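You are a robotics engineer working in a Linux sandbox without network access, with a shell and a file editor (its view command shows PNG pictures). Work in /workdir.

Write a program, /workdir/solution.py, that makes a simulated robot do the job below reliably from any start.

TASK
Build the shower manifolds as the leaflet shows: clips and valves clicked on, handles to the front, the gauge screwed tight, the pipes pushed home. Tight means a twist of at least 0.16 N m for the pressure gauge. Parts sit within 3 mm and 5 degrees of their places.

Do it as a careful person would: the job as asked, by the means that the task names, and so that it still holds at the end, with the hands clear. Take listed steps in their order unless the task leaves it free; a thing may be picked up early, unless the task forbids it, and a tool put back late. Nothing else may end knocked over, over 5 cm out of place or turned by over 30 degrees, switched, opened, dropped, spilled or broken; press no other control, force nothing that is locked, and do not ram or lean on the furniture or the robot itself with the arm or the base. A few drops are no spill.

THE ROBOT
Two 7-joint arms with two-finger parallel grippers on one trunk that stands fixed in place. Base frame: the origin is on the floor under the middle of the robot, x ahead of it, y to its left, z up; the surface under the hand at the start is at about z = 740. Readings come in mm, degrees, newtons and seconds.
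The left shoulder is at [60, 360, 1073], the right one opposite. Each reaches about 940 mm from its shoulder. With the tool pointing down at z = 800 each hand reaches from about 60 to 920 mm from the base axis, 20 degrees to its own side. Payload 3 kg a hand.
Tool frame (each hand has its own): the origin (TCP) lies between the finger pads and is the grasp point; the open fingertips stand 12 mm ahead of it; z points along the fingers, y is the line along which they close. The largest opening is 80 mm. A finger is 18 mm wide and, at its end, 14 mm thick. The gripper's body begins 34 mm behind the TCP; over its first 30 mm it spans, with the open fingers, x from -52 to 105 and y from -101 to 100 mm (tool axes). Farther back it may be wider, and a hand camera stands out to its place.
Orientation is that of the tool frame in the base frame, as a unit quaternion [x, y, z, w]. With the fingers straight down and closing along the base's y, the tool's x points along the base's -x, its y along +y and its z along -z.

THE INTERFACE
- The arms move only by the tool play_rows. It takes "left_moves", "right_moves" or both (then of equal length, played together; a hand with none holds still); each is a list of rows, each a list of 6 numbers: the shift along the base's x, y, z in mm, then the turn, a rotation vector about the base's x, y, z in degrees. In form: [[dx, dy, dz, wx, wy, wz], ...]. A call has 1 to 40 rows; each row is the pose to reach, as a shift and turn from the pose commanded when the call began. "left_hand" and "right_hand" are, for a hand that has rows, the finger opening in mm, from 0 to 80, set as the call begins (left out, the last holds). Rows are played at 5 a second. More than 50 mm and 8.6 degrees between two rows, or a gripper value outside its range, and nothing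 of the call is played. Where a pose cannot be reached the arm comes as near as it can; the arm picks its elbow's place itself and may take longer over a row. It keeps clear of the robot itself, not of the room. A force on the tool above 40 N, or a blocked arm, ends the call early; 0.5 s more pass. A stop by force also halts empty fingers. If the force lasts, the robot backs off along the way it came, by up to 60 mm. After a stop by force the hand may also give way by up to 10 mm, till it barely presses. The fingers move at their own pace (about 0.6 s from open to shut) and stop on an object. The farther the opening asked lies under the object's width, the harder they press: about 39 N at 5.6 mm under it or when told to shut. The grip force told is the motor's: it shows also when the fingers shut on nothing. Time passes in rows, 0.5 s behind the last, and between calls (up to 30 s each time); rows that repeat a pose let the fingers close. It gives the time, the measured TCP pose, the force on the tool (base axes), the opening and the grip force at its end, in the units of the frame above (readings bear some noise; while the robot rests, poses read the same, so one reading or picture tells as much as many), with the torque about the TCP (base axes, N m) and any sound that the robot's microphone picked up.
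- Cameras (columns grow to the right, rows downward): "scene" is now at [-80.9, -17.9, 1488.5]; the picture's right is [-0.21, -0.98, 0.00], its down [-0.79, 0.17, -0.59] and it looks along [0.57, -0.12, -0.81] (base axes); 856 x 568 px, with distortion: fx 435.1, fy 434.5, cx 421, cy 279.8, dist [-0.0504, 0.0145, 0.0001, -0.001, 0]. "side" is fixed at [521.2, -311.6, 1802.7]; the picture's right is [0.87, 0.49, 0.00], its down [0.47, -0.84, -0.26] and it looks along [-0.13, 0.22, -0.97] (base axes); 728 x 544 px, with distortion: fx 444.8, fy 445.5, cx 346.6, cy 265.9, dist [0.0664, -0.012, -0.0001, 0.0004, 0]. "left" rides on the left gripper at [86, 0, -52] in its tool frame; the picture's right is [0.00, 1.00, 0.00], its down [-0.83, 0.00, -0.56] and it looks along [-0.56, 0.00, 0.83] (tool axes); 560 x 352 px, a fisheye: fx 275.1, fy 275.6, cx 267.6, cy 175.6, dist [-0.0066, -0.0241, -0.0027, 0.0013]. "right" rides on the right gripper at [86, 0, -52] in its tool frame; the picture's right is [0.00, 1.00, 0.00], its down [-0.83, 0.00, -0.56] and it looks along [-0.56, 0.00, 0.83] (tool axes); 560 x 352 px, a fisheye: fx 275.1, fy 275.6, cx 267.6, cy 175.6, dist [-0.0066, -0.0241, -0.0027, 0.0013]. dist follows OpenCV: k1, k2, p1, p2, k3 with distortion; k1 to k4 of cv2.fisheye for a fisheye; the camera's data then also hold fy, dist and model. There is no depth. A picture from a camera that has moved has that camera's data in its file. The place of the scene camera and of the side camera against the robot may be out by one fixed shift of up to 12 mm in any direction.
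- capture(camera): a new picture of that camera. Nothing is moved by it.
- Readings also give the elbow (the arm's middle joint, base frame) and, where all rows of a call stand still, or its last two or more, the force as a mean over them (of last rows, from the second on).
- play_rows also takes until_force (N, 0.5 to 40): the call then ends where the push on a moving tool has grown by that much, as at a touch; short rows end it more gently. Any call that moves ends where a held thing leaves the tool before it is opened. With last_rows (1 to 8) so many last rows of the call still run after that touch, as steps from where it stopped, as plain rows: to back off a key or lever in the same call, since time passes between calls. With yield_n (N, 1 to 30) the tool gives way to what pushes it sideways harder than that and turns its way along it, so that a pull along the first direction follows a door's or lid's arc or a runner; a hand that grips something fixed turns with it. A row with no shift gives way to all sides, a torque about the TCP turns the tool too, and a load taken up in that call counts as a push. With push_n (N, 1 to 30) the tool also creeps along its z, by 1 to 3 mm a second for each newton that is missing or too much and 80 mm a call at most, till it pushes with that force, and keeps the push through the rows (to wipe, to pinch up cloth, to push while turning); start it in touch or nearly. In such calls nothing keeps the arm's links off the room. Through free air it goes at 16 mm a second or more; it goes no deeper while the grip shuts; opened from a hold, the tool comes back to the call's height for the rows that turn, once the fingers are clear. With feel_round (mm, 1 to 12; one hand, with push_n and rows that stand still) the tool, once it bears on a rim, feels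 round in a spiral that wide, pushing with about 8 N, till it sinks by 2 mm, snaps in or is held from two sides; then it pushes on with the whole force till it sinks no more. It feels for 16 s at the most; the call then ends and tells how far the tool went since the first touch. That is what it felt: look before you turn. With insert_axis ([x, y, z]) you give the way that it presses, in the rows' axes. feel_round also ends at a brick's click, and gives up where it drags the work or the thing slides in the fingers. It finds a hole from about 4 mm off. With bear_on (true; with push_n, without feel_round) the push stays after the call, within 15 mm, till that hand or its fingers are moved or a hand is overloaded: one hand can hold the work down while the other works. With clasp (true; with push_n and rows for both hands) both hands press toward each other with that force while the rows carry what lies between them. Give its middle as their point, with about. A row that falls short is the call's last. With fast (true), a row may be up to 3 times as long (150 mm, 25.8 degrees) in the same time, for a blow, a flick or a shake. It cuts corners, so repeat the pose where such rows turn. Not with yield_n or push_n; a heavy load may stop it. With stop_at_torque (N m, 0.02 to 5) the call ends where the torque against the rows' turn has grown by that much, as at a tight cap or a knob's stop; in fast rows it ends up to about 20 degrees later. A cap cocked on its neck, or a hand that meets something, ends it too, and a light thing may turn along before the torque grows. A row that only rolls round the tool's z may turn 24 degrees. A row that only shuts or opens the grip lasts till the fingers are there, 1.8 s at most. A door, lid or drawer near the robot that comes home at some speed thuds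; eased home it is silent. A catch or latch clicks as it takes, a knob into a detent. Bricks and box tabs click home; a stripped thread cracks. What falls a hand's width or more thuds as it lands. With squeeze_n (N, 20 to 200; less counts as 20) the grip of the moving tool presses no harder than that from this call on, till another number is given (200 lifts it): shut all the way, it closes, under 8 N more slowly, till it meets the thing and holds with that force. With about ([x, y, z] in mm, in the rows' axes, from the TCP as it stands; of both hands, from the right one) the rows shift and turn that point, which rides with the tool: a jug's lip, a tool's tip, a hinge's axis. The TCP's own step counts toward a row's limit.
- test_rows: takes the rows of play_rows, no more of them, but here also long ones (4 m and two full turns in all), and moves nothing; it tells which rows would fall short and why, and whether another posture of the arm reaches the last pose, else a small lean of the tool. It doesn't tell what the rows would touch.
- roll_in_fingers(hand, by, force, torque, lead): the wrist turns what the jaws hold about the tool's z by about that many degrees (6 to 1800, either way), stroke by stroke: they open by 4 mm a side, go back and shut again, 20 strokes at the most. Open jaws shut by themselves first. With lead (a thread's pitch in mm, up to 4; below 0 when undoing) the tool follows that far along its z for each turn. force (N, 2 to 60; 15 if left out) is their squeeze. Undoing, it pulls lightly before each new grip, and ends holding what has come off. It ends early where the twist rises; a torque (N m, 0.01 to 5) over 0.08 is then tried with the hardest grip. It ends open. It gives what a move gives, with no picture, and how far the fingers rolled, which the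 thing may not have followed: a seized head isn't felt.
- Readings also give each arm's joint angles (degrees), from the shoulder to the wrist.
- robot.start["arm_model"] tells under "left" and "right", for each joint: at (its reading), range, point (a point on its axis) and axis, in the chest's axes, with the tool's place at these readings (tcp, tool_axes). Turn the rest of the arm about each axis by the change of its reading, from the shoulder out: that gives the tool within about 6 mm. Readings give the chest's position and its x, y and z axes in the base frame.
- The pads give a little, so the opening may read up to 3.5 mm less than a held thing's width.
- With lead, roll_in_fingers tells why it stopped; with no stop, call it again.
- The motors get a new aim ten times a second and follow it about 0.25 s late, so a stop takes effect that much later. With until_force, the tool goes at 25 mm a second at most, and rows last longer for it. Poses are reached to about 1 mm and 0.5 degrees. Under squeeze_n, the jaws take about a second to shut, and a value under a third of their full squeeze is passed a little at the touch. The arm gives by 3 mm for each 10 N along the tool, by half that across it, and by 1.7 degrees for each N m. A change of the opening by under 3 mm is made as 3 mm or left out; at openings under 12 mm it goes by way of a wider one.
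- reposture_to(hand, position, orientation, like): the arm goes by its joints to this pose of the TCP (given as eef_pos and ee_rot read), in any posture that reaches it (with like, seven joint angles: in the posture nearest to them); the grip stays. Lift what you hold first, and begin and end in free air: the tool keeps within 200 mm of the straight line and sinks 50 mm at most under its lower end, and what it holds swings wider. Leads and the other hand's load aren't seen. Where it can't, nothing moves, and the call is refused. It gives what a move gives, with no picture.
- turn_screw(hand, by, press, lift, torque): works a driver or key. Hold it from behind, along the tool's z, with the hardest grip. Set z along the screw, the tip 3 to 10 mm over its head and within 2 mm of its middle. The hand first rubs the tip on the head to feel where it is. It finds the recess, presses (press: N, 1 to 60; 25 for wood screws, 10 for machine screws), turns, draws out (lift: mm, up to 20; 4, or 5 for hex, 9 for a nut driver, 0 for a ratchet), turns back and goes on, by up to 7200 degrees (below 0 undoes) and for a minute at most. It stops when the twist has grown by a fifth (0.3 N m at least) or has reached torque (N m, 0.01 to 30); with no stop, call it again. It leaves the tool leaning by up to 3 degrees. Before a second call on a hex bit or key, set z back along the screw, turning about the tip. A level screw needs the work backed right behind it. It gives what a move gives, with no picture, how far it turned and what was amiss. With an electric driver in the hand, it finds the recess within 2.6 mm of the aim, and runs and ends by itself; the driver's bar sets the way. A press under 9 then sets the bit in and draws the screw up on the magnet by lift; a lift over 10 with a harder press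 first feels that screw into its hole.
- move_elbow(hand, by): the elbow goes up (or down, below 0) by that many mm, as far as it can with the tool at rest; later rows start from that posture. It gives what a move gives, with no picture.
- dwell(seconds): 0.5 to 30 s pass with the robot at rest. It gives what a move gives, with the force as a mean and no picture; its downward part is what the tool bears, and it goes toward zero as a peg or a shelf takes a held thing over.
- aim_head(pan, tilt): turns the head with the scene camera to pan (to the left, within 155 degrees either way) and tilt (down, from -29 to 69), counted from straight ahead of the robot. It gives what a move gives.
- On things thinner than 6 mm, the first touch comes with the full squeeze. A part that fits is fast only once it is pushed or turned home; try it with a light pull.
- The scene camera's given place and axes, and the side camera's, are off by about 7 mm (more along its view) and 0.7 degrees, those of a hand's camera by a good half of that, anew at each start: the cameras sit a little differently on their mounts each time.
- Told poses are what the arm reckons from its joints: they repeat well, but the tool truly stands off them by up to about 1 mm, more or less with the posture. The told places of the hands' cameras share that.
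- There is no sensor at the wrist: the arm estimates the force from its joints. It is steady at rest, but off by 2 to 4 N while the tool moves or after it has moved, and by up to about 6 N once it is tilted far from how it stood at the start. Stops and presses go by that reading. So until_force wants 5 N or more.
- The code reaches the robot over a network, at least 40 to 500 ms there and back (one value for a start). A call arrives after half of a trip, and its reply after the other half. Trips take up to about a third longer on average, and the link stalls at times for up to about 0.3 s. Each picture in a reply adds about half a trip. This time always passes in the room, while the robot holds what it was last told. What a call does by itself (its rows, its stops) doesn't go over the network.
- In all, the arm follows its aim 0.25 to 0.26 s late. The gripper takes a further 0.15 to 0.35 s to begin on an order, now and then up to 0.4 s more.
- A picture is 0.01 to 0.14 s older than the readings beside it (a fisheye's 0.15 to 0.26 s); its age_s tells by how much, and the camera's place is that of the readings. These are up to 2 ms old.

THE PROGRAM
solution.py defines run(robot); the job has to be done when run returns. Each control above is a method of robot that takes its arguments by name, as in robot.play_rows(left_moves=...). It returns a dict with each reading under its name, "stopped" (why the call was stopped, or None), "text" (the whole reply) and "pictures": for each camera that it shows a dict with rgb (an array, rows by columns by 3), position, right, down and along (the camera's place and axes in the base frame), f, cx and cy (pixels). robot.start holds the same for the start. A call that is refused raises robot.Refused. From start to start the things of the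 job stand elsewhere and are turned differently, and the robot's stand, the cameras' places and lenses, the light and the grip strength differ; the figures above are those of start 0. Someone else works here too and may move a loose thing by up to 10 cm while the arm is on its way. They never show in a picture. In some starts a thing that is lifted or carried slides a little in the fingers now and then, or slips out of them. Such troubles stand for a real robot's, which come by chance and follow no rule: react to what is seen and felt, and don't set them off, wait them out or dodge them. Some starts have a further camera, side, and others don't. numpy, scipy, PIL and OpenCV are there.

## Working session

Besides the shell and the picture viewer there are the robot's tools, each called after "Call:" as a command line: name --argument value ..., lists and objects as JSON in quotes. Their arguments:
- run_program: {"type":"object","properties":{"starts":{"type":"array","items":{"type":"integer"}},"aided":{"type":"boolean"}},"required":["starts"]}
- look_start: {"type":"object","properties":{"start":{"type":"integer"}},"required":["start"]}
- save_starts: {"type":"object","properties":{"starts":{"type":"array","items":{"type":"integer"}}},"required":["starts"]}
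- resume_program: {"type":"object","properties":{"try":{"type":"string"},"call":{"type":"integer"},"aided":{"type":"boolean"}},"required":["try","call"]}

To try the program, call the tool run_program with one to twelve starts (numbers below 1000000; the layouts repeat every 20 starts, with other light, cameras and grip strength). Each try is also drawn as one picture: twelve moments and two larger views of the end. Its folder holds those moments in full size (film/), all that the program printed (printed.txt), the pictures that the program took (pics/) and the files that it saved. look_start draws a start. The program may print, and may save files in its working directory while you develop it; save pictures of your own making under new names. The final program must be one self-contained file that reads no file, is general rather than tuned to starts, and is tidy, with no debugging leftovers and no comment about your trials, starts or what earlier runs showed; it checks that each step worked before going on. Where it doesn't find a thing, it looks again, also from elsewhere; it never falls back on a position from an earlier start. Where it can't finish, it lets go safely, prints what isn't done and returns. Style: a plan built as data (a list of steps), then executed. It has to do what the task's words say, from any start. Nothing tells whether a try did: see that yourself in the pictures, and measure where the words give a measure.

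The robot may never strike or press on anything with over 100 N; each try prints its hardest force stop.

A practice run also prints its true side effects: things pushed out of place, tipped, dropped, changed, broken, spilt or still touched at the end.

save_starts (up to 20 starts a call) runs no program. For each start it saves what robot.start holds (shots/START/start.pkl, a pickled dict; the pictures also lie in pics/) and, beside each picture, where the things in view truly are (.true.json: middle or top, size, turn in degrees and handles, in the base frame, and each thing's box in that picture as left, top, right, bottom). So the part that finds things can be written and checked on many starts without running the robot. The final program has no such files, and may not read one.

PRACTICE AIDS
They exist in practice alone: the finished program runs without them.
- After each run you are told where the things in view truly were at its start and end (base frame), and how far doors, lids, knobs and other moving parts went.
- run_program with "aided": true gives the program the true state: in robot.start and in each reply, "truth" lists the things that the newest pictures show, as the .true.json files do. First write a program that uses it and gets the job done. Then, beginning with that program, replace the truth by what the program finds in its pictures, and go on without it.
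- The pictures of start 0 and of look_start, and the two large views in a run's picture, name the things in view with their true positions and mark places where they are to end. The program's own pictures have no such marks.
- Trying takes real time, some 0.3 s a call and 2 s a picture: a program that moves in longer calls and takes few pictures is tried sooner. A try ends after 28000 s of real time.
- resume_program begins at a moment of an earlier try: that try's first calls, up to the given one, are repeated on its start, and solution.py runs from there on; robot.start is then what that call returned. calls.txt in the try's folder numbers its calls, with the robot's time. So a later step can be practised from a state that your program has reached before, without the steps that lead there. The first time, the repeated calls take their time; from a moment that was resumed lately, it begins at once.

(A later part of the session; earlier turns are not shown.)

```bash
cd /workdir && cat src/j_handle.py src/h_survey.py src/z_plan.py
```

```text
# ---------------------------------------------------------------- taking and holding

def hover(part, tool):
    """The tool's pose, raised till the fingertips are well over the part."""
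    return raised(tool, max(part.points[:, 2].max() + 26, tool.t[2] + 30))


def close_in(arm, part, approach, tool):
    """Brings the open fingers round the part."""
    if arm.move(approach, tool, step=8, until_force=9) and arm.pose.gap(tool)[0] > 3:
        arm.withdraw(approach.t - arm.pose.t)
        raise Lost(f"the fingers met something on their way to the {part}", part.middle)


def examine(crew, valve):
    """Looks at a lying valve from close by and square to its axis, to tell its ends apart."""
    arm, others = crew.nearest(valve.middle), crew.bench.solids(valve)
    yaw = wrap(-arm.outward * heading(valve.pose.R[:, 2]) + 60, 180) + 30
    views = crew.look_round(arm, valve.middle, [(175, yaw, tilt) for tilt in (5, 30)])
    valve.examined = True
    if views:
        share = settle(valve, views, others)
        log("  examine", round(share, 2), valve.middle, valve.pose.R[2])  #DEV
        if share < 0.5:
            crew.forget(valve)
            raise Lost(f"the {valve} is not where it was", valve.middle)
        valve.pose = tell_ends(valve, views, others)


def pick(crew, part, stance):
    """Looks closely at a loose part and lifts it. Leaves it and tells so if it is turned otherwise than was thought."""
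    (arm, part.pose, hold), bench = stance, crew.bench
    crew.travel(arm, hover(part, part.pose @ hold.tool), opening=hold.opening)
    views = [arm.look()]
    pose, share = locate(part, views, bench.solids(part), shift=3, lift=0.4, lean=0.4, spin=3, reach=8)
    log("  pick", part, round(share, 2), pose(MIDDLE[part.kind]) - part.middle, rotvec(pose.R @ part.pose.R.T), "hold", hold.tool.t, rotvec(hold.tool.R), round(hold.cost))  #DEV
    if share < (0.4 if part.confirmed else 0.52):
        crew.forget(part)
        raise Lost(f"the {part} is not where it was", part.middle)
    part.pose, tool = pose, pose @ hold.tool
    if pose.gap(stance.pose)[1] > 12:
        return False
    for other in bench.loose:
        near = other is not part and np.linalg.norm(other.middle - part.middle) < 130
        if near and not other.confirmed and is_gone(other, views, bench.solids(other)):
            crew.forget(other)
            raise Lost(f"a {other} is not where it was", other.middle)
    if Space(bench, bench.obstacles(part)).room(outfit(tool, hold.opening), ENOUGH) < 0:
        raise Trouble(f"the {part} lies too close to something for that grip")
    close_in(arm, part, hover(part, tool), tool)
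    arm.take(part, hold)
    crew.forget(part)
    if arm.move(tool.shifted(32 * EZ), step=12) not in (None, "short"):
        arm.release()
        arm.withdraw(50 * EZ)
        raise Lost(f"the {part} did not come up", part.middle)
    return True


def likely_slides(view, part, tool, grip, others):
    """The grips, shifted and tilted between the pads of the tool, at which the part's borders show best."""
    steps = np.arange(-15, 15.1, 1.5)
    shifts, found = vec(*[(x, 0, z) for x in steps for z in steps]), []
    for tilt in np.arange(-36, 36.1, 2):
        tilted = Pose(R=turn(tilt * EY)) @ grip
        borders = outline(view, placed(part.shape, tool @ tilted), others + view.blockers, view.pose, step=7)
        if len(borders.u) > 12:
            pixels, across = view.project(borders.points[:, None] + shifts @ tool.R.T), 2.5 * borders.normal[:, None]
            shown = contrast(borders.inner, view.sample(pixels - across), view.sample(pixels + across))
            score = (shown * view.inside(pixels)).mean(0)
            found.append((score.max(), tilted.shifted(shifts[score.argmax()])))
    return [grip for _, grip in sorted(found, key=lambda pair: -pair[0])[:5]]


def check_grip(arm, view, others):
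    """Finds from the picture how the part sits in the fingers, unless it shows end on. Tells whether it has slid."""
    part = arm.part
    if part.kind in ("valve", "pipe") and angle(arm.grip.R[:, 2] * np.sign(arm.grip.R[0, 2]), CAMERA.t) < 35:
        return False

    def fitted(start, play, spans):
        def grip(x):
            return Pose().nudged(x[:6]) @ start @ level((0, 0, 0), x[6])

        sigma = (play, 0.2 * arm.doubt, play, 0.15, play * 0.8, 0.4, {"valve": 4.0, "clip": 1.2}.get(part.kind, 0))
        x, share, count, _ = fit(lambda x: [(view.pose, placed(part.shape, view.tool @ grip(x)))], sigma, [view], others, spans)
        return share * min(1.0, count / 30), grip(x)

    share, grip = max((fitted(arm.grip, 0.6 * arm.doubt, spans) for spans in ((3, 3, 2), (8, 5, 3, 2))), key=lambda f: f[0])
    log("  grip", round(share, 2), grip.t - arm.grip.t, rotvec(grip.R @ arm.grip.R.T))  #DEV
    starts = [grip] + (likely_slides(view, part, view.tool, arm.grip, []) if share < 0.8 else [])
    better, slid = max((fitted(start, 4.0, (6, 4, 3, 2)) for start in starts), key=lambda f: f[0])
    log("  loose", round(better, 2), slid.t - arm.grip.t, rotvec(slid.R @ arm.grip.R.T))  #DEV
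    distance, turned = slid.gap(grip)
    if better > max(share + 0.07, 0.55) and (distance > 1.5 or turned > 2):
        grip = slid
    elif share < 0.4:
        grip = arm.grip
    distance, turned = grip.gap(arm.grip)
    arm.grip, arm.doubt = grip, 1.0
    return distance > 5 or turned > 6


def watch_grip(holder, view):
    """Finds from the other hand's picture how the part sits in the holder's fingers. Gives the share of it that shows."""
    part, hand = holder.part, placed(hand_solids(holder.opening, 1.5), holder.goal)

    def fitted(grip):
        part.pose = holder.goal @ grip
        return refine(part, [view], hand, shift=2, lift=2, lean=2, spin=2, reach=12)

    pose, share = fitted(holder.grip)
    log("  meet", round(share, 2), part.pose.inv()(pose.t), rotvec(part.pose.R.T @ pose.R))  #DEV
    for grip in likely_slides(view, part, holder.goal, holder.grip, hand) if share < 0.7 else []:
        slid, better = fitted(grip)
        if better > max(share + 0.05, 0.6):
            pose, share = slid, better
            log("  slid", round(share, 2), (holder.goal.inv() @ pose).t - holder.grip.t, rotvec((holder.goal.inv() @ pose).R @ holder.grip.R.T))  #DEV
    if share > 0.4:
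        holder.grip = holder.goal.inv() @ pose
    return share


def hand_over(crew, giver, stance, meeting):
    """The other hand takes the part over in the air."""
    (taker, _, hold), part = stance, giver.part
    crew.travel(giver, meeting @ giver.grip.inv())
    if check_grip(giver, giver.look(), []):
        giver.move(meeting @ giver.grip.inv(), step=15)
    crew.travel(taker, backed(giver.goal @ giver.grip @ hold.tool, 45), opening=hold.opening)
    if watch_grip(giver, taker.look()) < 0.4:
        raise Trouble(f"the {taker.side} hand does not see the {part} in the other")
    part.pose = giver.goal @ giver.grip
    tool, hand = part.pose @ hold.tool, outfit(giver.goal, giver.opening)
    if min(clearance(surface_points(outfit(backed(tool, back), hold.opening)), hand, ENOUGH) for back in (0, 35)) < 0:
        raise Trouble(f"the {part} has slid too far to be handed over")
    close_in(taker, part, backed(tool, 35), tool)
    taker.take(part, hold, doubt=2.5)
    giver.release()
    giver.withdraw(-60 * giver.goal.R[:, 2])


def set_down(crew, stance):
    """Puts the held part down gently."""
    (arm, pose, hold), bench = stance, crew.bench
    part, tool = arm.part, pose @ hold.tool
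    crew.travel(arm, tool.shifted(32 * EZ))
    check_grip(arm, arm.look(), bench.solids())
    righted = pose @ arm.grip.inv()
    righted = righted.shifted(lacking(righted, hold.width, bench) * EZ)
    if righted.gap(tool)[1] < 25 and Space(bench, bench.obstacles()).room(outfit(righted, hold.opening), ENOUGH) > 0:
        tool = righted
    arm.move(tool.shifted(22 * EZ), tool.shifted(-5 * EZ), step=4, until_force=6)
    arm.release()
    part.pose, part.confirmed = pose, False
    part.pose = pose.shifted((bench.floor(part.points).max() - part.points[:, 2].min()) * EZ)
    bench.loose.append(part)
    arm.withdraw(45 * EZ)


def put_away(crew, arm):
    """Frees the hand of what it holds."""
    arm.part.pose = arm.pose @ arm.grip
    planner = Planner(crew, arm.part)
    for worst in (30.0, 1000.0):
        for hold in (Hold(arm.grip.inv(), arm.hold.width), arm.hold):
            way = planner.put_aside([(0.0, Stance(arm, arm.part.pose, hold))], worst=worst)
            if way:
                return set_down(crew, way.end)
    raise Trouble(f"there is no place to put the {arm.part} down")


def choose_way(crew, parts, seats):
    """The best way to bring one of the parts onto a seat, or None."""
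    planners = [Planner(crew, part) for part in parts]
    ways = [way for p in planners if (way := p.direct(p.part.pose, seats))]
    for part in [] if ways else parts:
        if part.kind == "valve" and part.lying and not part.examined:
            examine(crew, part)
    ways = ways or [way for p in planners if (way := p.handed_on(p.part.pose, seats))]
    return min(ways, key=lambda way: way.cost, default=None)


def fetch(crew, step):
    """Gets a part for the step into a hand, held as it is mounted. Gives the stance in which that is done."""
    seats = [crew.bench.seat(step) @ guise for guise in upright_guises(step.sort[0])]
    for _ in range(8):
        parts = [part for part in crew.bench.loose if part.sort == step.sort]
        if not parts:
            raise Lost(f"no part for the {step.name} is in sight", seats[0].t)
        onward = choose_way(crew, parts, seats)
        way = onward or making_room(crew, parts, seats)
        log("  way", "mount" if onward else "ASIDE", way.part, round(way.cost), way.start.arm.side, way.end.arm.side, way.part.middle, way.end.pose.t, way.meeting and way.meeting.t)  #DEV
        if pick(crew, way.part, way.start):
            if way.meeting:
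                hand_over(crew, way.start.arm, way.end, way.meeting)
            if onward:
                return way.end
            set_down(crew, way.end)
    raise Trouble(f"no part for the {step.name} can be got at")


# ---------------------------------------------------------------- looking the work over

PLATE_VIEWS = ((260, 0, 15), (230, 45, 5), (210, 90, 0), (260, 90, 28), (230, -45, 10))
TRAY_VIEWS = ((290, 0, 12), (290, 45, 22), (280, 90, 10))
SEARCH_VIEWS = ((260, -30, 25), (260, 30, 8), (250, 90, 25))
HEAP_VIEWS = ((330, 90, 30), (300, 90, -5), (320, 30, 10))


def find_plate(crew):
    """The plate's rough place, from the head's camera."""
    robot = crew.robot
    picture = robot.start["pictures"]["scene"]
    for pan, tilt in ((-10, 52), (10, 48), (-30, 48), (-10, 38)):
        view = View(picture)
        plate, score = spot_plate([view], (500, -50), (350, 550), 740 + BOARD)
        x, share, _, _ = fit(lambda x: [(view.pose, placed(PLATE, plate.nudged(x)))], (8, 8, 0, 0, 0, 4), [view])
        if score > 0.8 and share > 0.4:
            return plate.nudged(x)
        for arm in crew.arms.values():
            arm.move(raised(arm.goal, 1080), Pose((430, 520 * arm.outward, 1080), DOWN))
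        robot.aim_head(pan=pan, tilt=tilt)
        picture = robot.capture(camera="scene")["pictures"]["scene"]
    raise Trouble("the mounting plate is not to be seen")


def calibrate(crew, arm):
    """Finds from pictures of the plate and the fingers how the camera sits on the hand; gives the plate's pose."""
    plate = crew.bench.plate
    views = crew.look_round(arm, plate((0, 20, 0)), PLATE_VIEWS)
    bare = [View(v.picture) for v in views]
    plate = spot_plate(views[:1], plate.t[:2], (160, 230), plate.t[2])[0]
    x = fit(lambda x: [(views[0].pose, placed(PLATE, plate.nudged(x)))], (8, 8, 0, 0, 0, 4), views[:1], spans=(12, 8, 5))[0]
    plate, mount = plate.nudged(x), Pose()
    for wobble, spans in ((0, (14, 10, 7, 5)), (0.3, (4, 3, 2))):
        def model(x):
            cameras = [v.told @ mount.nudged(x[6:12]) for v in views]
            solids = placed(PLATE, plate.nudged(x[:6]))
            return ([(c.shifted(d), solids) for c, d in zip(cameras, x[12:].reshape(-1, 3))]
                    + [(c, placed(pad_solids(80), v.tool)) for c, v in zip(cameras, views)])

        sigma = [9, 9, 4, 0.1, 0.1, 2, 4, 4, 4, 0.5, 0.5, 0.5] + [wobble] * 3 * len(views)
        x, share, _, spread = fit(model, sigma, views + bare, spans=spans)
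        plate, mount = plate.nudged(x[:6]), mount.nudged(x[6:12])
        log("  calibrate", arm.side, round(share, 2), plate.t, rotvec(plate.R), mount.t, rotvec(mount.R), x[12:])  #DEV
    if len(views) < 3 or share < 0.6:
        raise Trouble(f"the {arm.side} camera does not make out the plate")
    arm.mount = mount
    return plate


def survey_tray(crew, arm):
    bench = crew.bench
    near = bench.plate((-10, 325 * arm.outward, 0))
    views = crew.look_round(arm, near + 25 * EZ, TRAY_VIEWS)
    tray, score = spot_tray(views, near[:2], bench.table + TRAY_HEIGHT)
    log("  tray", arm.side, tray.t, round(heading(tray.R[:, 0]), 1), round(score, 2))  #DEV
    if score > 0.4:
        bench.trays[arm.side] = tray
    else:
        tray = Pose(near, bench.plate.R)
    bench.loose += detect(views, tray.t[:2], TRAY + 55, STOCK[arm.side], bench, 0.55)
    if arm.side == "left":
        behind = tray((TRAY[0] + 50, -30, 20))
        views += crew.look_round(arm, behind, HEAP_VIEWS)
        bench.clutter = np.vstack([bench.clutter, cloth_points(views, tray((TRAY[0] + 110, 0, 0))[:2], (130, 240), bench.table)])
    else:
        bench.keep_out_behind(tray, TRAY[0] + 15, (-60, 160))


def survey(crew, _step):
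    """Learns where the plate, the trays and the parts are."""
    left, right = crew.arms["left"], crew.arms["right"]
    bench = crew.bench = Bench(find_plate(crew))
    bench.keep_out_behind(bench.plate, 175, (-260, 140))
    bench.plate = calibrate(crew, right)
    survey_tray(crew, right)
    shift = bench.plate.t - calibrate(crew, left).t
    left.shift, left.bias = left.shift + shift, left.bias + shift
    survey_tray(crew, left)
    for part in bench.loose: log("  found", part, part.middle, part.pose.R[2], round(part.score, 2))  #DEV


def take_stock(crew, where):
    """Looks for parts that have gone from their places: first round a point, then all over the table."""
    bench = crew.bench
    spots = [bench.plate((x, y, 0)) for x in (0, -170, 190) for y in (0, 320, -320)]
    spots = sorted(spots, key=lambda s: np.linalg.norm(s - where) + 2 * abs(bench.plate.inv()(s)[0]))
    for spot, ways in [(where, TRAY_VIEWS)] + [(s, SEARCH_VIEWS) for s in spots]:
        spot = vec(spot[0], spot[1], bench.table + 30)
        views = crew.look_round(crew.nearest(spot), spot, ways)
        if not views:
            continue
        for part in bench.parts():
            if np.abs(part.middle - spot)[:2].max() < 170 and is_gone(part, views, bench.solids(part)):
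                log("  gone", part, part.middle)  #DEV
                crew.forget(part)
        found = detect(views, spot[:2], (210, 210), bench.missing(), bench, 0.6) if bench.missing() else []
        for part in found:
            part.confirmed = True
            log("  found", part, part.middle, part.pose.R[2], round(part.score, 2))  #DEV
        bench.loose += found
        if not bench.missing():
            return


# ---------------------------------------------------------------- the plan

class Step:
    """One thing to do; for a part to mount also its sort, the step that it sits on (None: the plate) and its seat there."""

    def __init__(self, action, name, sort=None, base=None, seat=None):
        self.action, self.name, self.sort, self.base, self.seat = action, name, sort, base, seat


ROWS = {"red": "hot", "blue": "cold"}
PORTS = [("red", 1), ("red", 2), ("blue", 1), ("blue", 2), ("blue", 3)]

PLAN = [
    Step(survey, "survey"),
    *[Step(mount, f"{row} manifold", ("manifold", colour), None, level((ROW_X[colour], 0, SEAT_Z), -90))
      for colour, row in ROWS.items()],
    *[Step(mount, f"{row} {end} clip", ("clip", "white"), None, Pose((ROW_X[colour], y, SEAT_Z + 0.8)))
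      for end, y in zip(("left", "right"), CRADLE_Y) for colour, row in reversed(ROWS.items())],
    Step(mount, "gauge", ("gauge", "black"), "hot manifold", Pose((PITCH, 0, PORT_Z + 1.1))),
    *[Step(mount, f"{colour} valve {n}", ("valve", colour), f"{ROWS[colour]} manifold", level(((n - 2) * PITCH, 0, PORT_Z), 90))
      for colour, n in PORTS],
    *[Step(mount, f"{colour} pipe {n}", ("pipe", colour), f"{colour} valve {n}", Pose((0, 0, 42.5))) for colour, n in PORTS],
    Step(inspect, "final check"),
    Step(clear_hands, "clearing the hands"),
]
ATTEMPTS = 5


def run(robot):
    crew, failures, trouble = Crew(robot), Counter(), None
    crew = dev_start(robot)  #DEV

    def remaining():
        return [step for step in PLAN if step.name not in crew.done]

    while remaining() and max(failures.values(), default=0) < ATTEMPTS:
        step = remaining()[0]
        try:
            if trouble is None:
                dev_step(crew, step)  #DEV
                step.action(crew, step)
                crew.done.add(step.name)
            elif step.action is not survey:
                recover(crew, trouble)
            trouble = None
        except (Trouble, robot.Refused) as error:
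            print(f"{step.name}: {error}")
            log("!! TROUBLE", step.name, error)  #DEV
            failures[step.name] += 1
            trouble = error
    if remaining():
        print("not done:", ", ".join(step.name for step in remaining()))
        try:
            if crew.bench:
                clear_hands(crew, None)
        except (Trouble, robot.Refused) as error:
            print(f"the hands are not clear: {error}")
```

```bash
cd /workdir && cat src/k_mount.py src/f_bench.py
```

```text
# ---------------------------------------------------------------- mounting

# How a part goes on: the height over its seat at which it meets the mouth, the push that sends it home, whether it clicks.
Joint = namedtuple("Joint", "mouth push clicks")
JOINTS = {"manifold": Joint(23, 0, False), "clip": Joint(13, 22, True), "gauge": Joint(10.9, 0, False),
          "valve": Joint(20, 26, True), "pipe": Joint(22, 18, False)}
STIFFNESS = 1.6
THREAD_PITCH = 1.5
TIGHT = 0.35
CHECK_VIEWS = ((200, 0, 10), (200, 70, 10))
FINAL_VIEWS = ((280, 0, 5), (280, 60, 5), (280, -45, 5))


def find_seat(bench, step, views, others):
    """The step's seat as the views show the thing that carries it, and the share of that thing's borders that show."""
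    base = bench.mounted.get(step.base)
    solids = base.solids if base else placed(PLATE, bench.plate)
    rest_of_them = [s for part in bench.parts(base) for s in part.solids] + (placed(PLATE[2:], bench.plate) if base else [])
    seat = bench.seat(step)

    def moved(x):
        return seat.nudged(vec(*x[:3], 0, 0, x[3]))

    def model(x):
        return [(view.pose, placed(solids, moved(x) @ seat.inv())) for view in views]

    x, share, count, _ = fit(model, (1.5, 1.5, 0.3, 0.15), views, rest_of_them + others, spans=(9, 5, 3, 2))
    log("  base", round(share, 2), count, x)  #DEV
    return moved(x), share


def line_up(crew, arm, step, guise):
    """Brings the held part over its seat. Gives the tool's pose at which it is home."""
    bench, part = crew.bench, arm.part
    for _ in range(3):
        crew.travel(arm, (bench.seat(step) @ guise @ arm.grip.inv()).shifted(33 * EZ))
        view = arm.look()
        slid = check_grip(arm, view, bench.solids())
        seat, share = find_seat(bench, step, [view], placed(part.shape, view.tool @ arm.grip))
        tool = seat @ guise @ arm.grip.inv()
        if share < 0.3:
            raise Lost(f"the seat of the {step.name} is not as it was", seat.t)
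        if tool.R[2, 2] > -0.8 or Space(bench, bench.obstacles()).room(outfit(tool, arm.opening + 6), ENOUGH) < 0:
            raise Trouble(f"the {part} has slid too far in the fingers")
        if not slid:
            break
    return tool


def enter(arm, tool, joint):
    """Lowers the held part into its mouth, feeling for it where it meets the rim. Tells whether it went in."""
    def is_in():
        return arm.pose.t[2] - tool.t[2] < joint.mouth - 2.2

    touched = arm.move(tool.shifted(27 * EZ), tool.shifted(-9 * EZ), step=3, until_force=7)
    log("  touch", round(arm.pose.t[2] - tool.t[2], 1))  #DEV
    if not touched or arm.pose.t[2] < tool.t[2] - 5:
        return False
    if is_in():
        return True
    arm.move(push_n=11, feel_round=3, insert_axis=[0, 0, -1], rest=3)
    went_in = is_in()
    log("  felt", arm.pose.t - tool.t)  #DEV
    arm.move(arm.goal.shifted(10 / STIFFNESS * EZ), step=3)
    arm.aim = arm.reading
    return went_in


def push(arm, force, travel):
    """Pushes straight down with the force; what is pushed may go down by that travel."""
    arm.move(arm.goal.shifted(-(travel + force / STIFFNESS + 5) * EZ), step=2, until_force=force, rest=0)


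def screw_tight(arm):
    """Starts the thread under a light push, then turns on until a fresh grip meets the full twist at once."""
    arm.move(*[arm.goal.nudged(vec(0, 0, 0, 0, 0, -yaw)) for yaw in (90, 180)], swing=16, push_n=6)
    arm.part = None
    for _ in range(6):
        arm.read(arm.robot.roll_in_fingers(hand=arm.side, by=1800, force=15, torque=TIGHT, lead=THREAD_PITCH))
        arm.aim = arm.reading
        note_move(arm, "roll")  #DEV
        if "twist" in (arm.reply["stopped"] or "") and abs(arm.reply["fingers rolled"]) < 60:
            return True
    return False


def press_on(crew, part):
    """Presses a part home with the shut fingertips. Tells whether it clicked."""
    top = POINTS[part.kind][:, 2].max()
    holds = from_above((0, 0, top + 12), 0, range(0, 360, 30))
    stances = Planner(crew, part).best([Stance(arm, part.pose, hold) for arm in crew.arms.values() for hold in holds])
    if not stances:
        raise Trouble(f"no hand can press on the {part}")
    arm, pose, hold = stances[0][1]
    tool, clicks = pose @ hold.tool, arm.clicks
    crew.travel(arm, tool.shifted(25 * EZ), opening=0)
    arm.move(tool.shifted(-9 * EZ), step=3, until_force=7)
    push(arm, JOINTS[part.kind].push + 4, 6)
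    arm.withdraw(45 * EZ)
    return arm, arm.clicks > clicks


def adjust(crew, part, pose):
    """Grips a mounted part and slides or turns it to the pose."""
    holds = MOUNTING_HOLDS[part.kind]
    if part.kind == "manifold":
        holds = from_above((-140, 0, 14), 21.8, (0, 180))
    stances = Planner(crew, part).best([Stance(arm, part.pose, hold) for arm in crew.arms.values() for hold in holds])
    if not stances:
        raise Trouble(f"no hand can set the {part} right")
    arm, _, hold = stances[0][1]
    tool = part.pose @ hold.tool
    crew.travel(arm, hover(part, tool), opening=hold.opening)
    arm.look()
    close_in(arm, part, hover(part, tool), tool)
    arm.take(part, hold)
    arm.move(pose @ hold.tool, step=1, swing=1.5, rest=2, until_force=18)
    arm.release()
    arm.withdraw(hover(part, tool).t - tool.t)
    part.pose = pose
    return arm


def measure(crew, part, views):
    """How a mounted part sits: its pose against its seat, and the share of its borders that show."""
    bench = crew.bench
    seat, _ = find_seat(bench, part.step, views, [])
    spin = 0 if part.kind in FREE_TURNING else 4
    pose, share = locate(part, views, bench.solids(part), shift=2.5, lift=4, lean=1.5, spin=spin, reach=9)
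    off = min((seat.inv() @ pose @ guise for guise in GUISES[part.kind]), key=lambda p: p.gap(Pose())[1])
    log("  sits", part.step.name, round(share, 2), off.t, rotvec(off.R))  #DEV
    return off, share


def fault(part, off):
    """What is wrong with a part that sits like this, or None."""
    sideways, yaw = np.hypot(*off.t[:2]), 0 if part.kind in FREE_TURNING else abs(heading(off.R[:, 0]))
    if sideways > 6 or off.t[2] > JOINTS[part.kind].mouth - 3 or angle(off.R[:, 2], EZ) > (2.5 if part.kind == "manifold" else 7):
        return "off"
    if off.t[2] > 3 and part.kind != "manifold":
        return "high"
    if (part.kind == "manifold" and abs(off.t[0]) > 1.8) or (part.kind == "valve" and yaw > 3.2):
        return "askew"
    return None


def confirm(crew, part, views, home=True):
    """Checks in the views that the part sits in its place, and mends what it can."""
    bench, step = crew.bench, part.step
    for _ in range(4):
        off, share = measure(crew, part, views)
        if share < 0.5 or fault(part, off):
            views = crew.look_round(crew.nearest(part.middle), part.middle, CHECK_VIEWS) or views
            off, share = measure(crew, part, views)
        wrong, seat = fault(part, off), bench.seat(step)
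        if share < 0.35 or wrong == "off" or (wrong and part.kind == "gauge"):
            crew.forget(part)
            raise Lost(f"the {step.name} does not sit in its place", seat.t)
        if wrong is None and home:
            part.pose = seat @ Pose((off.t[0], 0, 0)) if part.kind == "manifold" else seat
            return
        if wrong == "askew":
            part.pose = seat @ level((off.t[0] * (part.kind == "manifold"), 0, 0), heading(off.R[:, 0]) * (part.kind == "valve"))
            arm = adjust(crew, part, seat)
        else:
            arm, home = press_on(crew, part)[0], True
        views = [arm.look()]
    print(f"not sure: the {step.name} could not be set quite right")


def mount(crew, step):
    """Fetches a part, puts it on its seat and checks it."""
    bench, joint = crew.bench, JOINTS[step.sort[0]]
    if step.name in bench.mounted:
        part = bench.mounted[step.name]
        return confirm(crew, part, crew.look_round(crew.nearest(part.middle), part.middle, CHECK_VIEWS), not joint.clicks)
    arm, pose, _ = fetch(crew, step)
    part, clicks, guise = arm.part, arm.clicks, bench.seat(step).inv() @ pose
    for _ in range(3):
        tool = line_up(crew, arm, step, guise)
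        if enter(arm, tool, joint):
            break
        arm.withdraw((tool.t[2] + 33 - arm.pose.t[2]) * EZ)
    else:
        raise Trouble(f"the {part} does not go onto its seat")
    sank_freely = arm.pose.t[2] - tool.t[2] < 4
    if joint.push:
        push(arm, joint.push, arm.pose.t[2] - tool.t[2])
        log("  pushed", round(arm.pose.t[2] - tool.t[2], 1), arm.clicks - clicks)  #DEV
    if part.kind == "valve" and sank_freely and arm.clicks == clicks:
        arm.withdraw(40 * EZ)
        arm.grip, arm.hold = arm.grip @ END_FOR_END, Hold(END_FOR_END @ arm.hold.tool, arm.hold.width)
        raise Trouble(f"the {part} is upside down")
    tight = part.kind != "gauge" or screw_tight(arm)
    arm.release()
    arm.withdraw(45 * EZ)
    if not tight:
        raise Lost("the gauge does not come tight", tool.t)
    part.pose, part.step, bench.mounted[step.name] = bench.seat(step), step, part
    confirm(crew, part, [arm.look()], arm.clicks > clicks or not joint.clicks)


def inspect(crew, _step):
    """Looks the whole work over once more."""
    bench = crew.bench
    views = crew.look_round(crew.nearest(bench.plate.t), bench.plate((0, 0, 60)), FINAL_VIEWS)
    for part in list(bench.mounted.values()):
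        off, share = measure(crew, part, views)
        if share < 0.35 or fault(part, off):
            confirm(crew, part, views)


def recover(crew, trouble):
    """Empties the hands and finds the parts again after a trouble."""
    if crew.sought:
        crew.failed.append(crew.sought)
    for arm in crew.arms.values():
        if arm.part:
            put_away(crew, arm)
    if isinstance(trouble, Lost):
        take_stock(crew, trouble.where)


def clear_hands(crew, _step):
    for arm in crew.arms.values():
        if arm.part:
            put_away(crew, arm)
    for arm in crew.arms.values():
        crew.park(arm)


# ---------------------------------------------------------------- the table and what is on it

STOCK = {"left": {("manifold", "red"): 1, ("manifold", "blue"): 1, ("clip", "white"): 4},
         "right": {("gauge", "black"): 1, ("valve", "red"): 2, ("valve", "blue"): 3,
                   ("pipe", "red"): 2, ("pipe", "blue"): 3}}
PEGS = [(x, y) for x in (-110, -30, 45, 120) for y in (75, 0, -75) if x < 100 or y >= 0]
FITTING_POINTS = {"left": surface_points([box("wood", (x - 5, x + 5), (-30, 105), (0, RAIL)) for x in (-56, 84)], 3.0),
                  "right": surface_points([rod("wood", 5.5, (0, 13), 2, (x, y, 0)) for x, y in PEGS], 3.0)}


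def rim(half, margin, step=12.0):
    """Points round a rectangle about the origin that is wider by the margin."""
    a, b = vec(*half) + margin
    return ([(x, s * b, 0) for x in np.arange(-a, a, step) for s in (-1, 1)]
            + [(s * a, y, 0) for y in np.arange(-b, b, step) for s in (-1, 1)])


def best_place(grid, z, yaws, score):
    """The level pose at which score(turned pose), a map over the grid, is highest, and that score."""
    maps = np.array([score(level((0, 0, z), yaw)) for yaw in yaws])
    k, i, j = np.unravel_index(np.argmax(maps), maps.shape)
    return level((*grid.xy[i, j], z), yaws[k]), float(maps[k, i, j])


def spot_plate(views, centre, half, z):
    """The plate's rough pose from its red and blue patches."""
    grid = Grid(views, centre, half, 3.0)
    inside, outside = rim((30, 20), -4) + rim((30, 20), -12), rim((30, 20), 5)

    def score(pose):
        maps = [grid.match(colour, pose(vec(x, 145, 0) + inside)) - grid.match(colour, pose(vec(x, 145, 0) + outside))
                for colour, x in ROW_X.items()]
        return np.minimum(*maps) + 0.2 * np.maximum(*maps)

    return best_place(grid, z, np.arange(-20, 21, 2), score)


def spot_tray(views, near, z):
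    """A tray's pose from its four edges."""
    grid = Grid(views, near, TRAY + 130)
    ends = lattice((-TRAY[0], TRAY[0]), range(-105, 106, 10), [0])
    sides = lattice(range(-155, 156, 10), (-TRAY[1], TRAY[1]), [0])
    return best_place(grid, z, range(-10, 11), lambda pose: np.sqrt(grid.match(0, pose(ends)) * grid.match(90, pose(sides))))


def cloth_points(views, centre, half, floor):
    """Points that fill the room which cloth takes up in all the views."""
    grid = Grid(views, centre, half, 6.0)
    for view in views:
        mask = np.nan_to_num(colour_map(view, "cloth")) > 0.5
        mask = ndimage.binary_fill_holes(ndimage.binary_closing(ndimage.binary_opening(mask), iterations=6))
        view.maps["heap"] = np.where(view.maps["hidden"], np.nan, mask).astype(np.float32)
    points = []
    for z in np.arange(floor + 15, floor + 170, 6):
        seen = grid.seen("heap", z)
        full = ((seen > 0.5).sum(0) >= 2) & ~(seen <= 0.5).any(0)
        points += [(x, y, z) for x, y in grid.xy[ndimage.binary_opening(full)]]
    return np.array(points).reshape(-1, 3)


class Bench:
    """What is known of the things on the table."""

    def __init__(self, plate):
        self.plate, self.trays, self.clutter = plate, {}, np.zeros((0, 3))
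        self.loose, self.mounted = [], {}

    @property
    def table(self):
        return self.plate.t[2] - BOARD

    def parts(self, *without):
        return [p for p in self.loose + list(self.mounted.values()) if p not in without]

    def missing(self):
        """How many parts of each sort are not accounted for."""
        return Counter(STOCK["left"]) + Counter(STOCK["right"]) - Counter(p.sort for p in self.parts())

    def seat(self, step):
        return (self.mounted[step.base].pose if step.base else self.plate) @ step.seat

    def boards(self):
        return [(self.plate, vec(110, 170))] + [(pose, TRAY) for pose in self.trays.values()]

    def floor(self, points):
        """The height of the table, the plate or a tray under each point."""
        z = np.full(np.shape(points)[:-1], self.table)
        for pose, half in self.boards():
            z = np.where((np.abs(pose.inv()(points)[..., :2]) < half).all(-1), pose.t[2], z)
        return z

    def solids(self, *without):
        """All that may hide a part from a camera."""
        return placed(PLATE[2:], self.plate) + [s for p in self.parts(*without) for s in p.solids]

    def obstacles(self, *without):
        """Points on all that a hand must keep clear of."""
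        points = [self.clutter, self.plate(PLATE_POINTS)]
        points += [pose(FITTING_POINTS[side]) for side, pose in self.trays.items()]
        points += [pose(rim(half, 0, 4.0)) for pose, half in self.boards()]
        return np.vstack(points + [p.points for p in self.parts(*without)])

    def keep_out_behind(self, pose, depth, ys):
        """Keeps the hands off the leaflet, which leans back behind the work."""
        self.clutter = np.vstack([self.clutter, pose([(depth + 0.4 * z, y, z) for y in np.arange(*ys, 9)
                                                      for z in range(0, 300, 9)])])
```

```bash
cd /workdir && cat dev/ed.py && cat dev/all.sh && cat dev/mk.sh && sed -n 1,209p src/a_geom.py
```

```text
def sub(f,a,b,n=1):
    f='/workdir/src/'+f; s=open(f).read(); assert a in s,(f,a); open(f,'w').write(s.replace(a,b) if n==0 else s.replace(a,b,n))
def cut(f,a,b,new):
    f='/workdir/src/'+f; s=open(f).read(); i=s.index(a); j=s.index(b,i) if b else len(s); open(f,'w').write(s[:i]+new+s[j:])
#!/bin/bash
# all.sh seed troubles layouts...
export OMP_NUM_THREADS=1 OPENBLAS_NUM_THREADS=1; s=$1; t=$2; shift; shift
printf '%s\n' "$@" | xargs -P2 -I{} sh -c "timeout 400 python3 /workdir/dev/stub.py {} $s $t 2>&1 | tail -${TAIL:-8} | cut -c1-200 > /tmp/stub_out_{}; cat /tmp/stub_out_{}"
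#!/bin/bash
# mk.sh [experiment|-] [run checkpoint]: dev build;  STOP='step name' ends before that step
cd /workdir
{ cat src/[a-y]_*.py; cat dev/hooks.py; cat src/z_*.py; if [ -n "$1" ] && [ "$1" != "-" ]; then cat dev/$1.py; fi
if [ -n "$STOP" ]; then echo "_STOP='$STOP'"; fi
if [ -n "$2" ]; then echo "_RESUME='$(base64 -w0 runs/$2/ck_$3.bin)'"; grep "checkpoint $3 " runs/$2/log.txt >&2; fi; } > solution.py
python3 -m py_compile solution.py && wc -l solution.py
"""Builds the shower manifolds: finds the parts with the hands' cameras and mounts them in the leaflet's order."""

from collections import Counter, namedtuple

import cv2
import numpy as np
from scipy import ndimage
from scipy.spatial import cKDTree
from scipy.spatial.transform import Rotation

# ---------------------------------------------------------------- poses

EX, EY, EZ = np.eye(3)
DOWN = np.diag([-1.0, 1.0, -1.0])


def vec(*values):
    return np.array(values, float)


def unit(v):
    return v / (np.linalg.norm(v, axis=-1, keepdims=True) + 1e-12)


def turn(rotvec):
    """Rotation matrix of a rotation vector in degrees."""
    return cv2.Rodrigues(np.radians(np.asarray(rotvec, float)))[0]


def rotvec(R):
    return Rotation.from_matrix(R).as_rotvec(degrees=True)


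def angle(u, v):
    return float(np.degrees(np.arccos(np.clip(unit(u) @ unit(v), -1, 1))))


def heading(v):
    return float(np.degrees(np.arctan2(v[1], v[0])))


def wrap(a, period=360.0):
    return (a + period / 2) % period - period / 2


class Pose:
    """A rigid placement: a local point p lies at R p + t."""

    def __init__(self, t=(0, 0, 0), R=None):
        self.t = np.array(t, float)
        self.R = np.eye(3) if R is None else np.array(R, float)

    def __matmul__(self, other):
        return Pose(self(other.t), self.R @ other.R)

    def __call__(self, points):
        return np.asarray(points, float) @ self.R.T + self.t

    def inv(self):
        return Pose(-self.t @ self.R, self.R.T)

    def shifted(self, d):
        return Pose(self.t + d, self.R)

    def nudged(self, x):
        """Shifted by x[:3] and turned by x[3:6] about its own origin, in the outer axes."""
        return Pose(self.t + x[:3], turn(x[3:6]) @ self.R)

    def gap(self, other):
        """Distance in mm and angle in degrees to another pose."""
        return float(np.linalg.norm(self.t - other.t)), float(np.linalg.norm(rotvec(self.R @ other.R.T)))


def level(t, yaw):
    return Pose(t, turn(yaw * EZ))


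# ---------------------------------------------------------------- shapes

CORNERS = vec(*[(x, y, z) for x in (-1, 1) for y in (-1, 1) for z in (-1, 1)])
RIMS = vec(*[(np.cos(a), np.sin(a), z) for a in np.radians(range(0, 360, 30)) for z in (-1, 1)])


class Solid:
    """A box, or a cylinder along its own z, with half sizes and a colour."""

    def __init__(self, is_round, colour, pose, half):
        self.round, self.colour, self.pose, self.half = is_round, colour, pose, np.array(half, float)

    def at(self, pose):
        return Solid(self.round, self.colour, pose @ self.pose, self.half)

    def corners(self):
        return self.pose((RIMS if self.round else CORNERS) * self.half)

    def hit(self, origin, rays):
        """Distance along each ray to the solid, inf where it misses."""
        o = (origin - self.pose.t) @ self.pose.R / self.half
        d = rays @ self.pose.R / self.half
        d = np.where(np.abs(d) < 1e-9, 1e-9, d)
        a, b = (-1 - o) / d, (1 - o) / d
        near, far = np.minimum(a, b), np.maximum(a, b)
        if self.round:
            qa = d[:, 0] ** 2 + d[:, 1] ** 2
            qb = d[:, :2] @ o[:2]
            disc = qb * qb - qa * (o[:2] @ o[:2] - 1)
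            root = np.sqrt(np.maximum(disc, 0))
            near = np.where(disc > 0, np.maximum((-qb - root) / qa, near[:, 2]), np.inf)
            far = np.minimum((-qb + root) / qa, far[:, 2])
        else:
            near, far = near.max(1), far.min(1)
        return np.where((near <= far) & (near > 0), near, np.inf)

    def distance(self, points):
        """Signed distance of points from the surface."""
        q = np.abs((points - self.pose.t) @ self.pose.R)
        if self.round:
            q = np.stack([np.hypot(q[..., 0], q[..., 1]), q[..., 2]], -1) - self.half[1:]
        else:
            q = q - self.half
        return np.linalg.norm(np.maximum(q, 0), axis=-1) + np.minimum(q.max(-1), 0)

    def normals(self, points):
        """The outward normals at points on a box."""
        q = (points - self.pose.t) @ self.pose.R / self.half
        return (np.sign(q) * (np.abs(q) == np.abs(q).max(1, keepdims=True))) @ self.pose.R.T

    def edges(self, eye, step):
        """Points (in units of the half sizes) and tangents of the lines that may show from eye."""
        def spread(half):
            n = int(np.clip(round(2 * half / step), 1, 40))
            return (np.arange(n) + 0.5) * 2 / n - 1

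        points, tangents = [], []
        if self.round:
            a = np.pi * spread(np.pi * self.half[0])
            for z in (-1, 1):
                points.append(np.stack([np.cos(a), np.sin(a), 0 * a + z], 1))
                tangents.append(np.stack([-np.sin(a), np.cos(a), 0 * a], 1))
            e = (eye - self.pose.t) @ self.pose.R
            ratio = self.half[0] / (np.hypot(e[0], e[1]) + 1e-9)
            z = spread(self.half[2])
            for side in (-1, 1) if ratio < 0.9 else ():
                b = np.arctan2(e[1], e[0]) + side * np.arccos(ratio)
                points.append(np.stack([0 * z + np.cos(b), 0 * z + np.sin(b), z], 1))
                tangents.append(np.tile(EZ, (len(z), 1)))
        else:
            for k in range(3):
                s = spread(self.half[k])
                for u, v in ((-1, -1), (-1, 1), (1, -1), (1, 1)):
                    points.append(np.roll(np.stack([s, 0 * s + u, 0 * s + v], 1), k, 1))
                    tangents.append(np.tile(np.eye(3)[k], (len(s), 1)))
        return np.vstack(points), np.vstack(tangents) @ self.pose.R.T


def box(colour, xs, ys, zs):
    lo, hi = np.sort([xs, ys, zs], 1).T
    return Solid(False, colour, Pose((lo + hi) / 2), (hi - lo) / 2)


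def rod(colour, radius, span, axis=2, at=(0, 0, 0)):
    direction = np.eye(3)[axis]
    pose = Pose(vec(*at) + direction * np.mean(span), np.roll(np.eye(3), 2 - axis, 1))
    return Solid(True, colour, pose, (radius, radius, abs(span[1] - span[0]) / 2))


def placed(solids, pose):
    return [s.at(pose) for s in solids]


def cast(solids, origin, rays):
    """For each ray the distance to the nearest solid and its index (-1: none)."""
    depth, index = np.full(len(rays), np.inf), np.full(len(rays), -1)
    for i, s in enumerate(solids):
        to = s.pose.t - origin
        reach = to @ to - s.half @ s.half
        pick = np.flatnonzero(rays @ to > np.sqrt(reach)) if reach > 0 else np.arange(len(rays))
        if len(pick):
            d = s.hit(origin, rays[pick])
            nearer = d < depth[pick]
            depth[pick[nearer]], index[pick[nearer]] = d[nearer], i
    return depth, index


def surface_points(solids, step=5.0):
    """Points spread over the edges and faces of the solids."""
    points = []
    for s in solids:
        axes = [np.linspace(-1, 1, int(2 * h / step) + 2) for h in s.half]
        u = np.stack(np.meshgrid(*axes, indexing="ij"), -1).reshape(-1, 3)
        u = u[np.abs(u).max(1) == 1]
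        if s.round:
            u[:, :2] *= (np.abs(u[:, :2]).max(1) / (np.linalg.norm(u[:, :2], axis=1) + 1e-9))[:, None]
        points.append(s.pose(u * s.half))
    return np.vstack(points)


def clearance(points, solids, far=60.0):
    """The least distance from the points to the solids, or far if it is more."""
    lo, hi = points.min(0), points.max(0)
    for s in solids:
        extent = np.abs(s.pose.R) @ s.half
        if (np.maximum(lo - s.pose.t, s.pose.t - hi) - extent).max() < far:
            near = points[(np.abs(points - s.pose.t) < extent + max(far, 0)).all(1)]
            if len(near):
                far = min(far, float(s.distance(near).min()))
    return far
```

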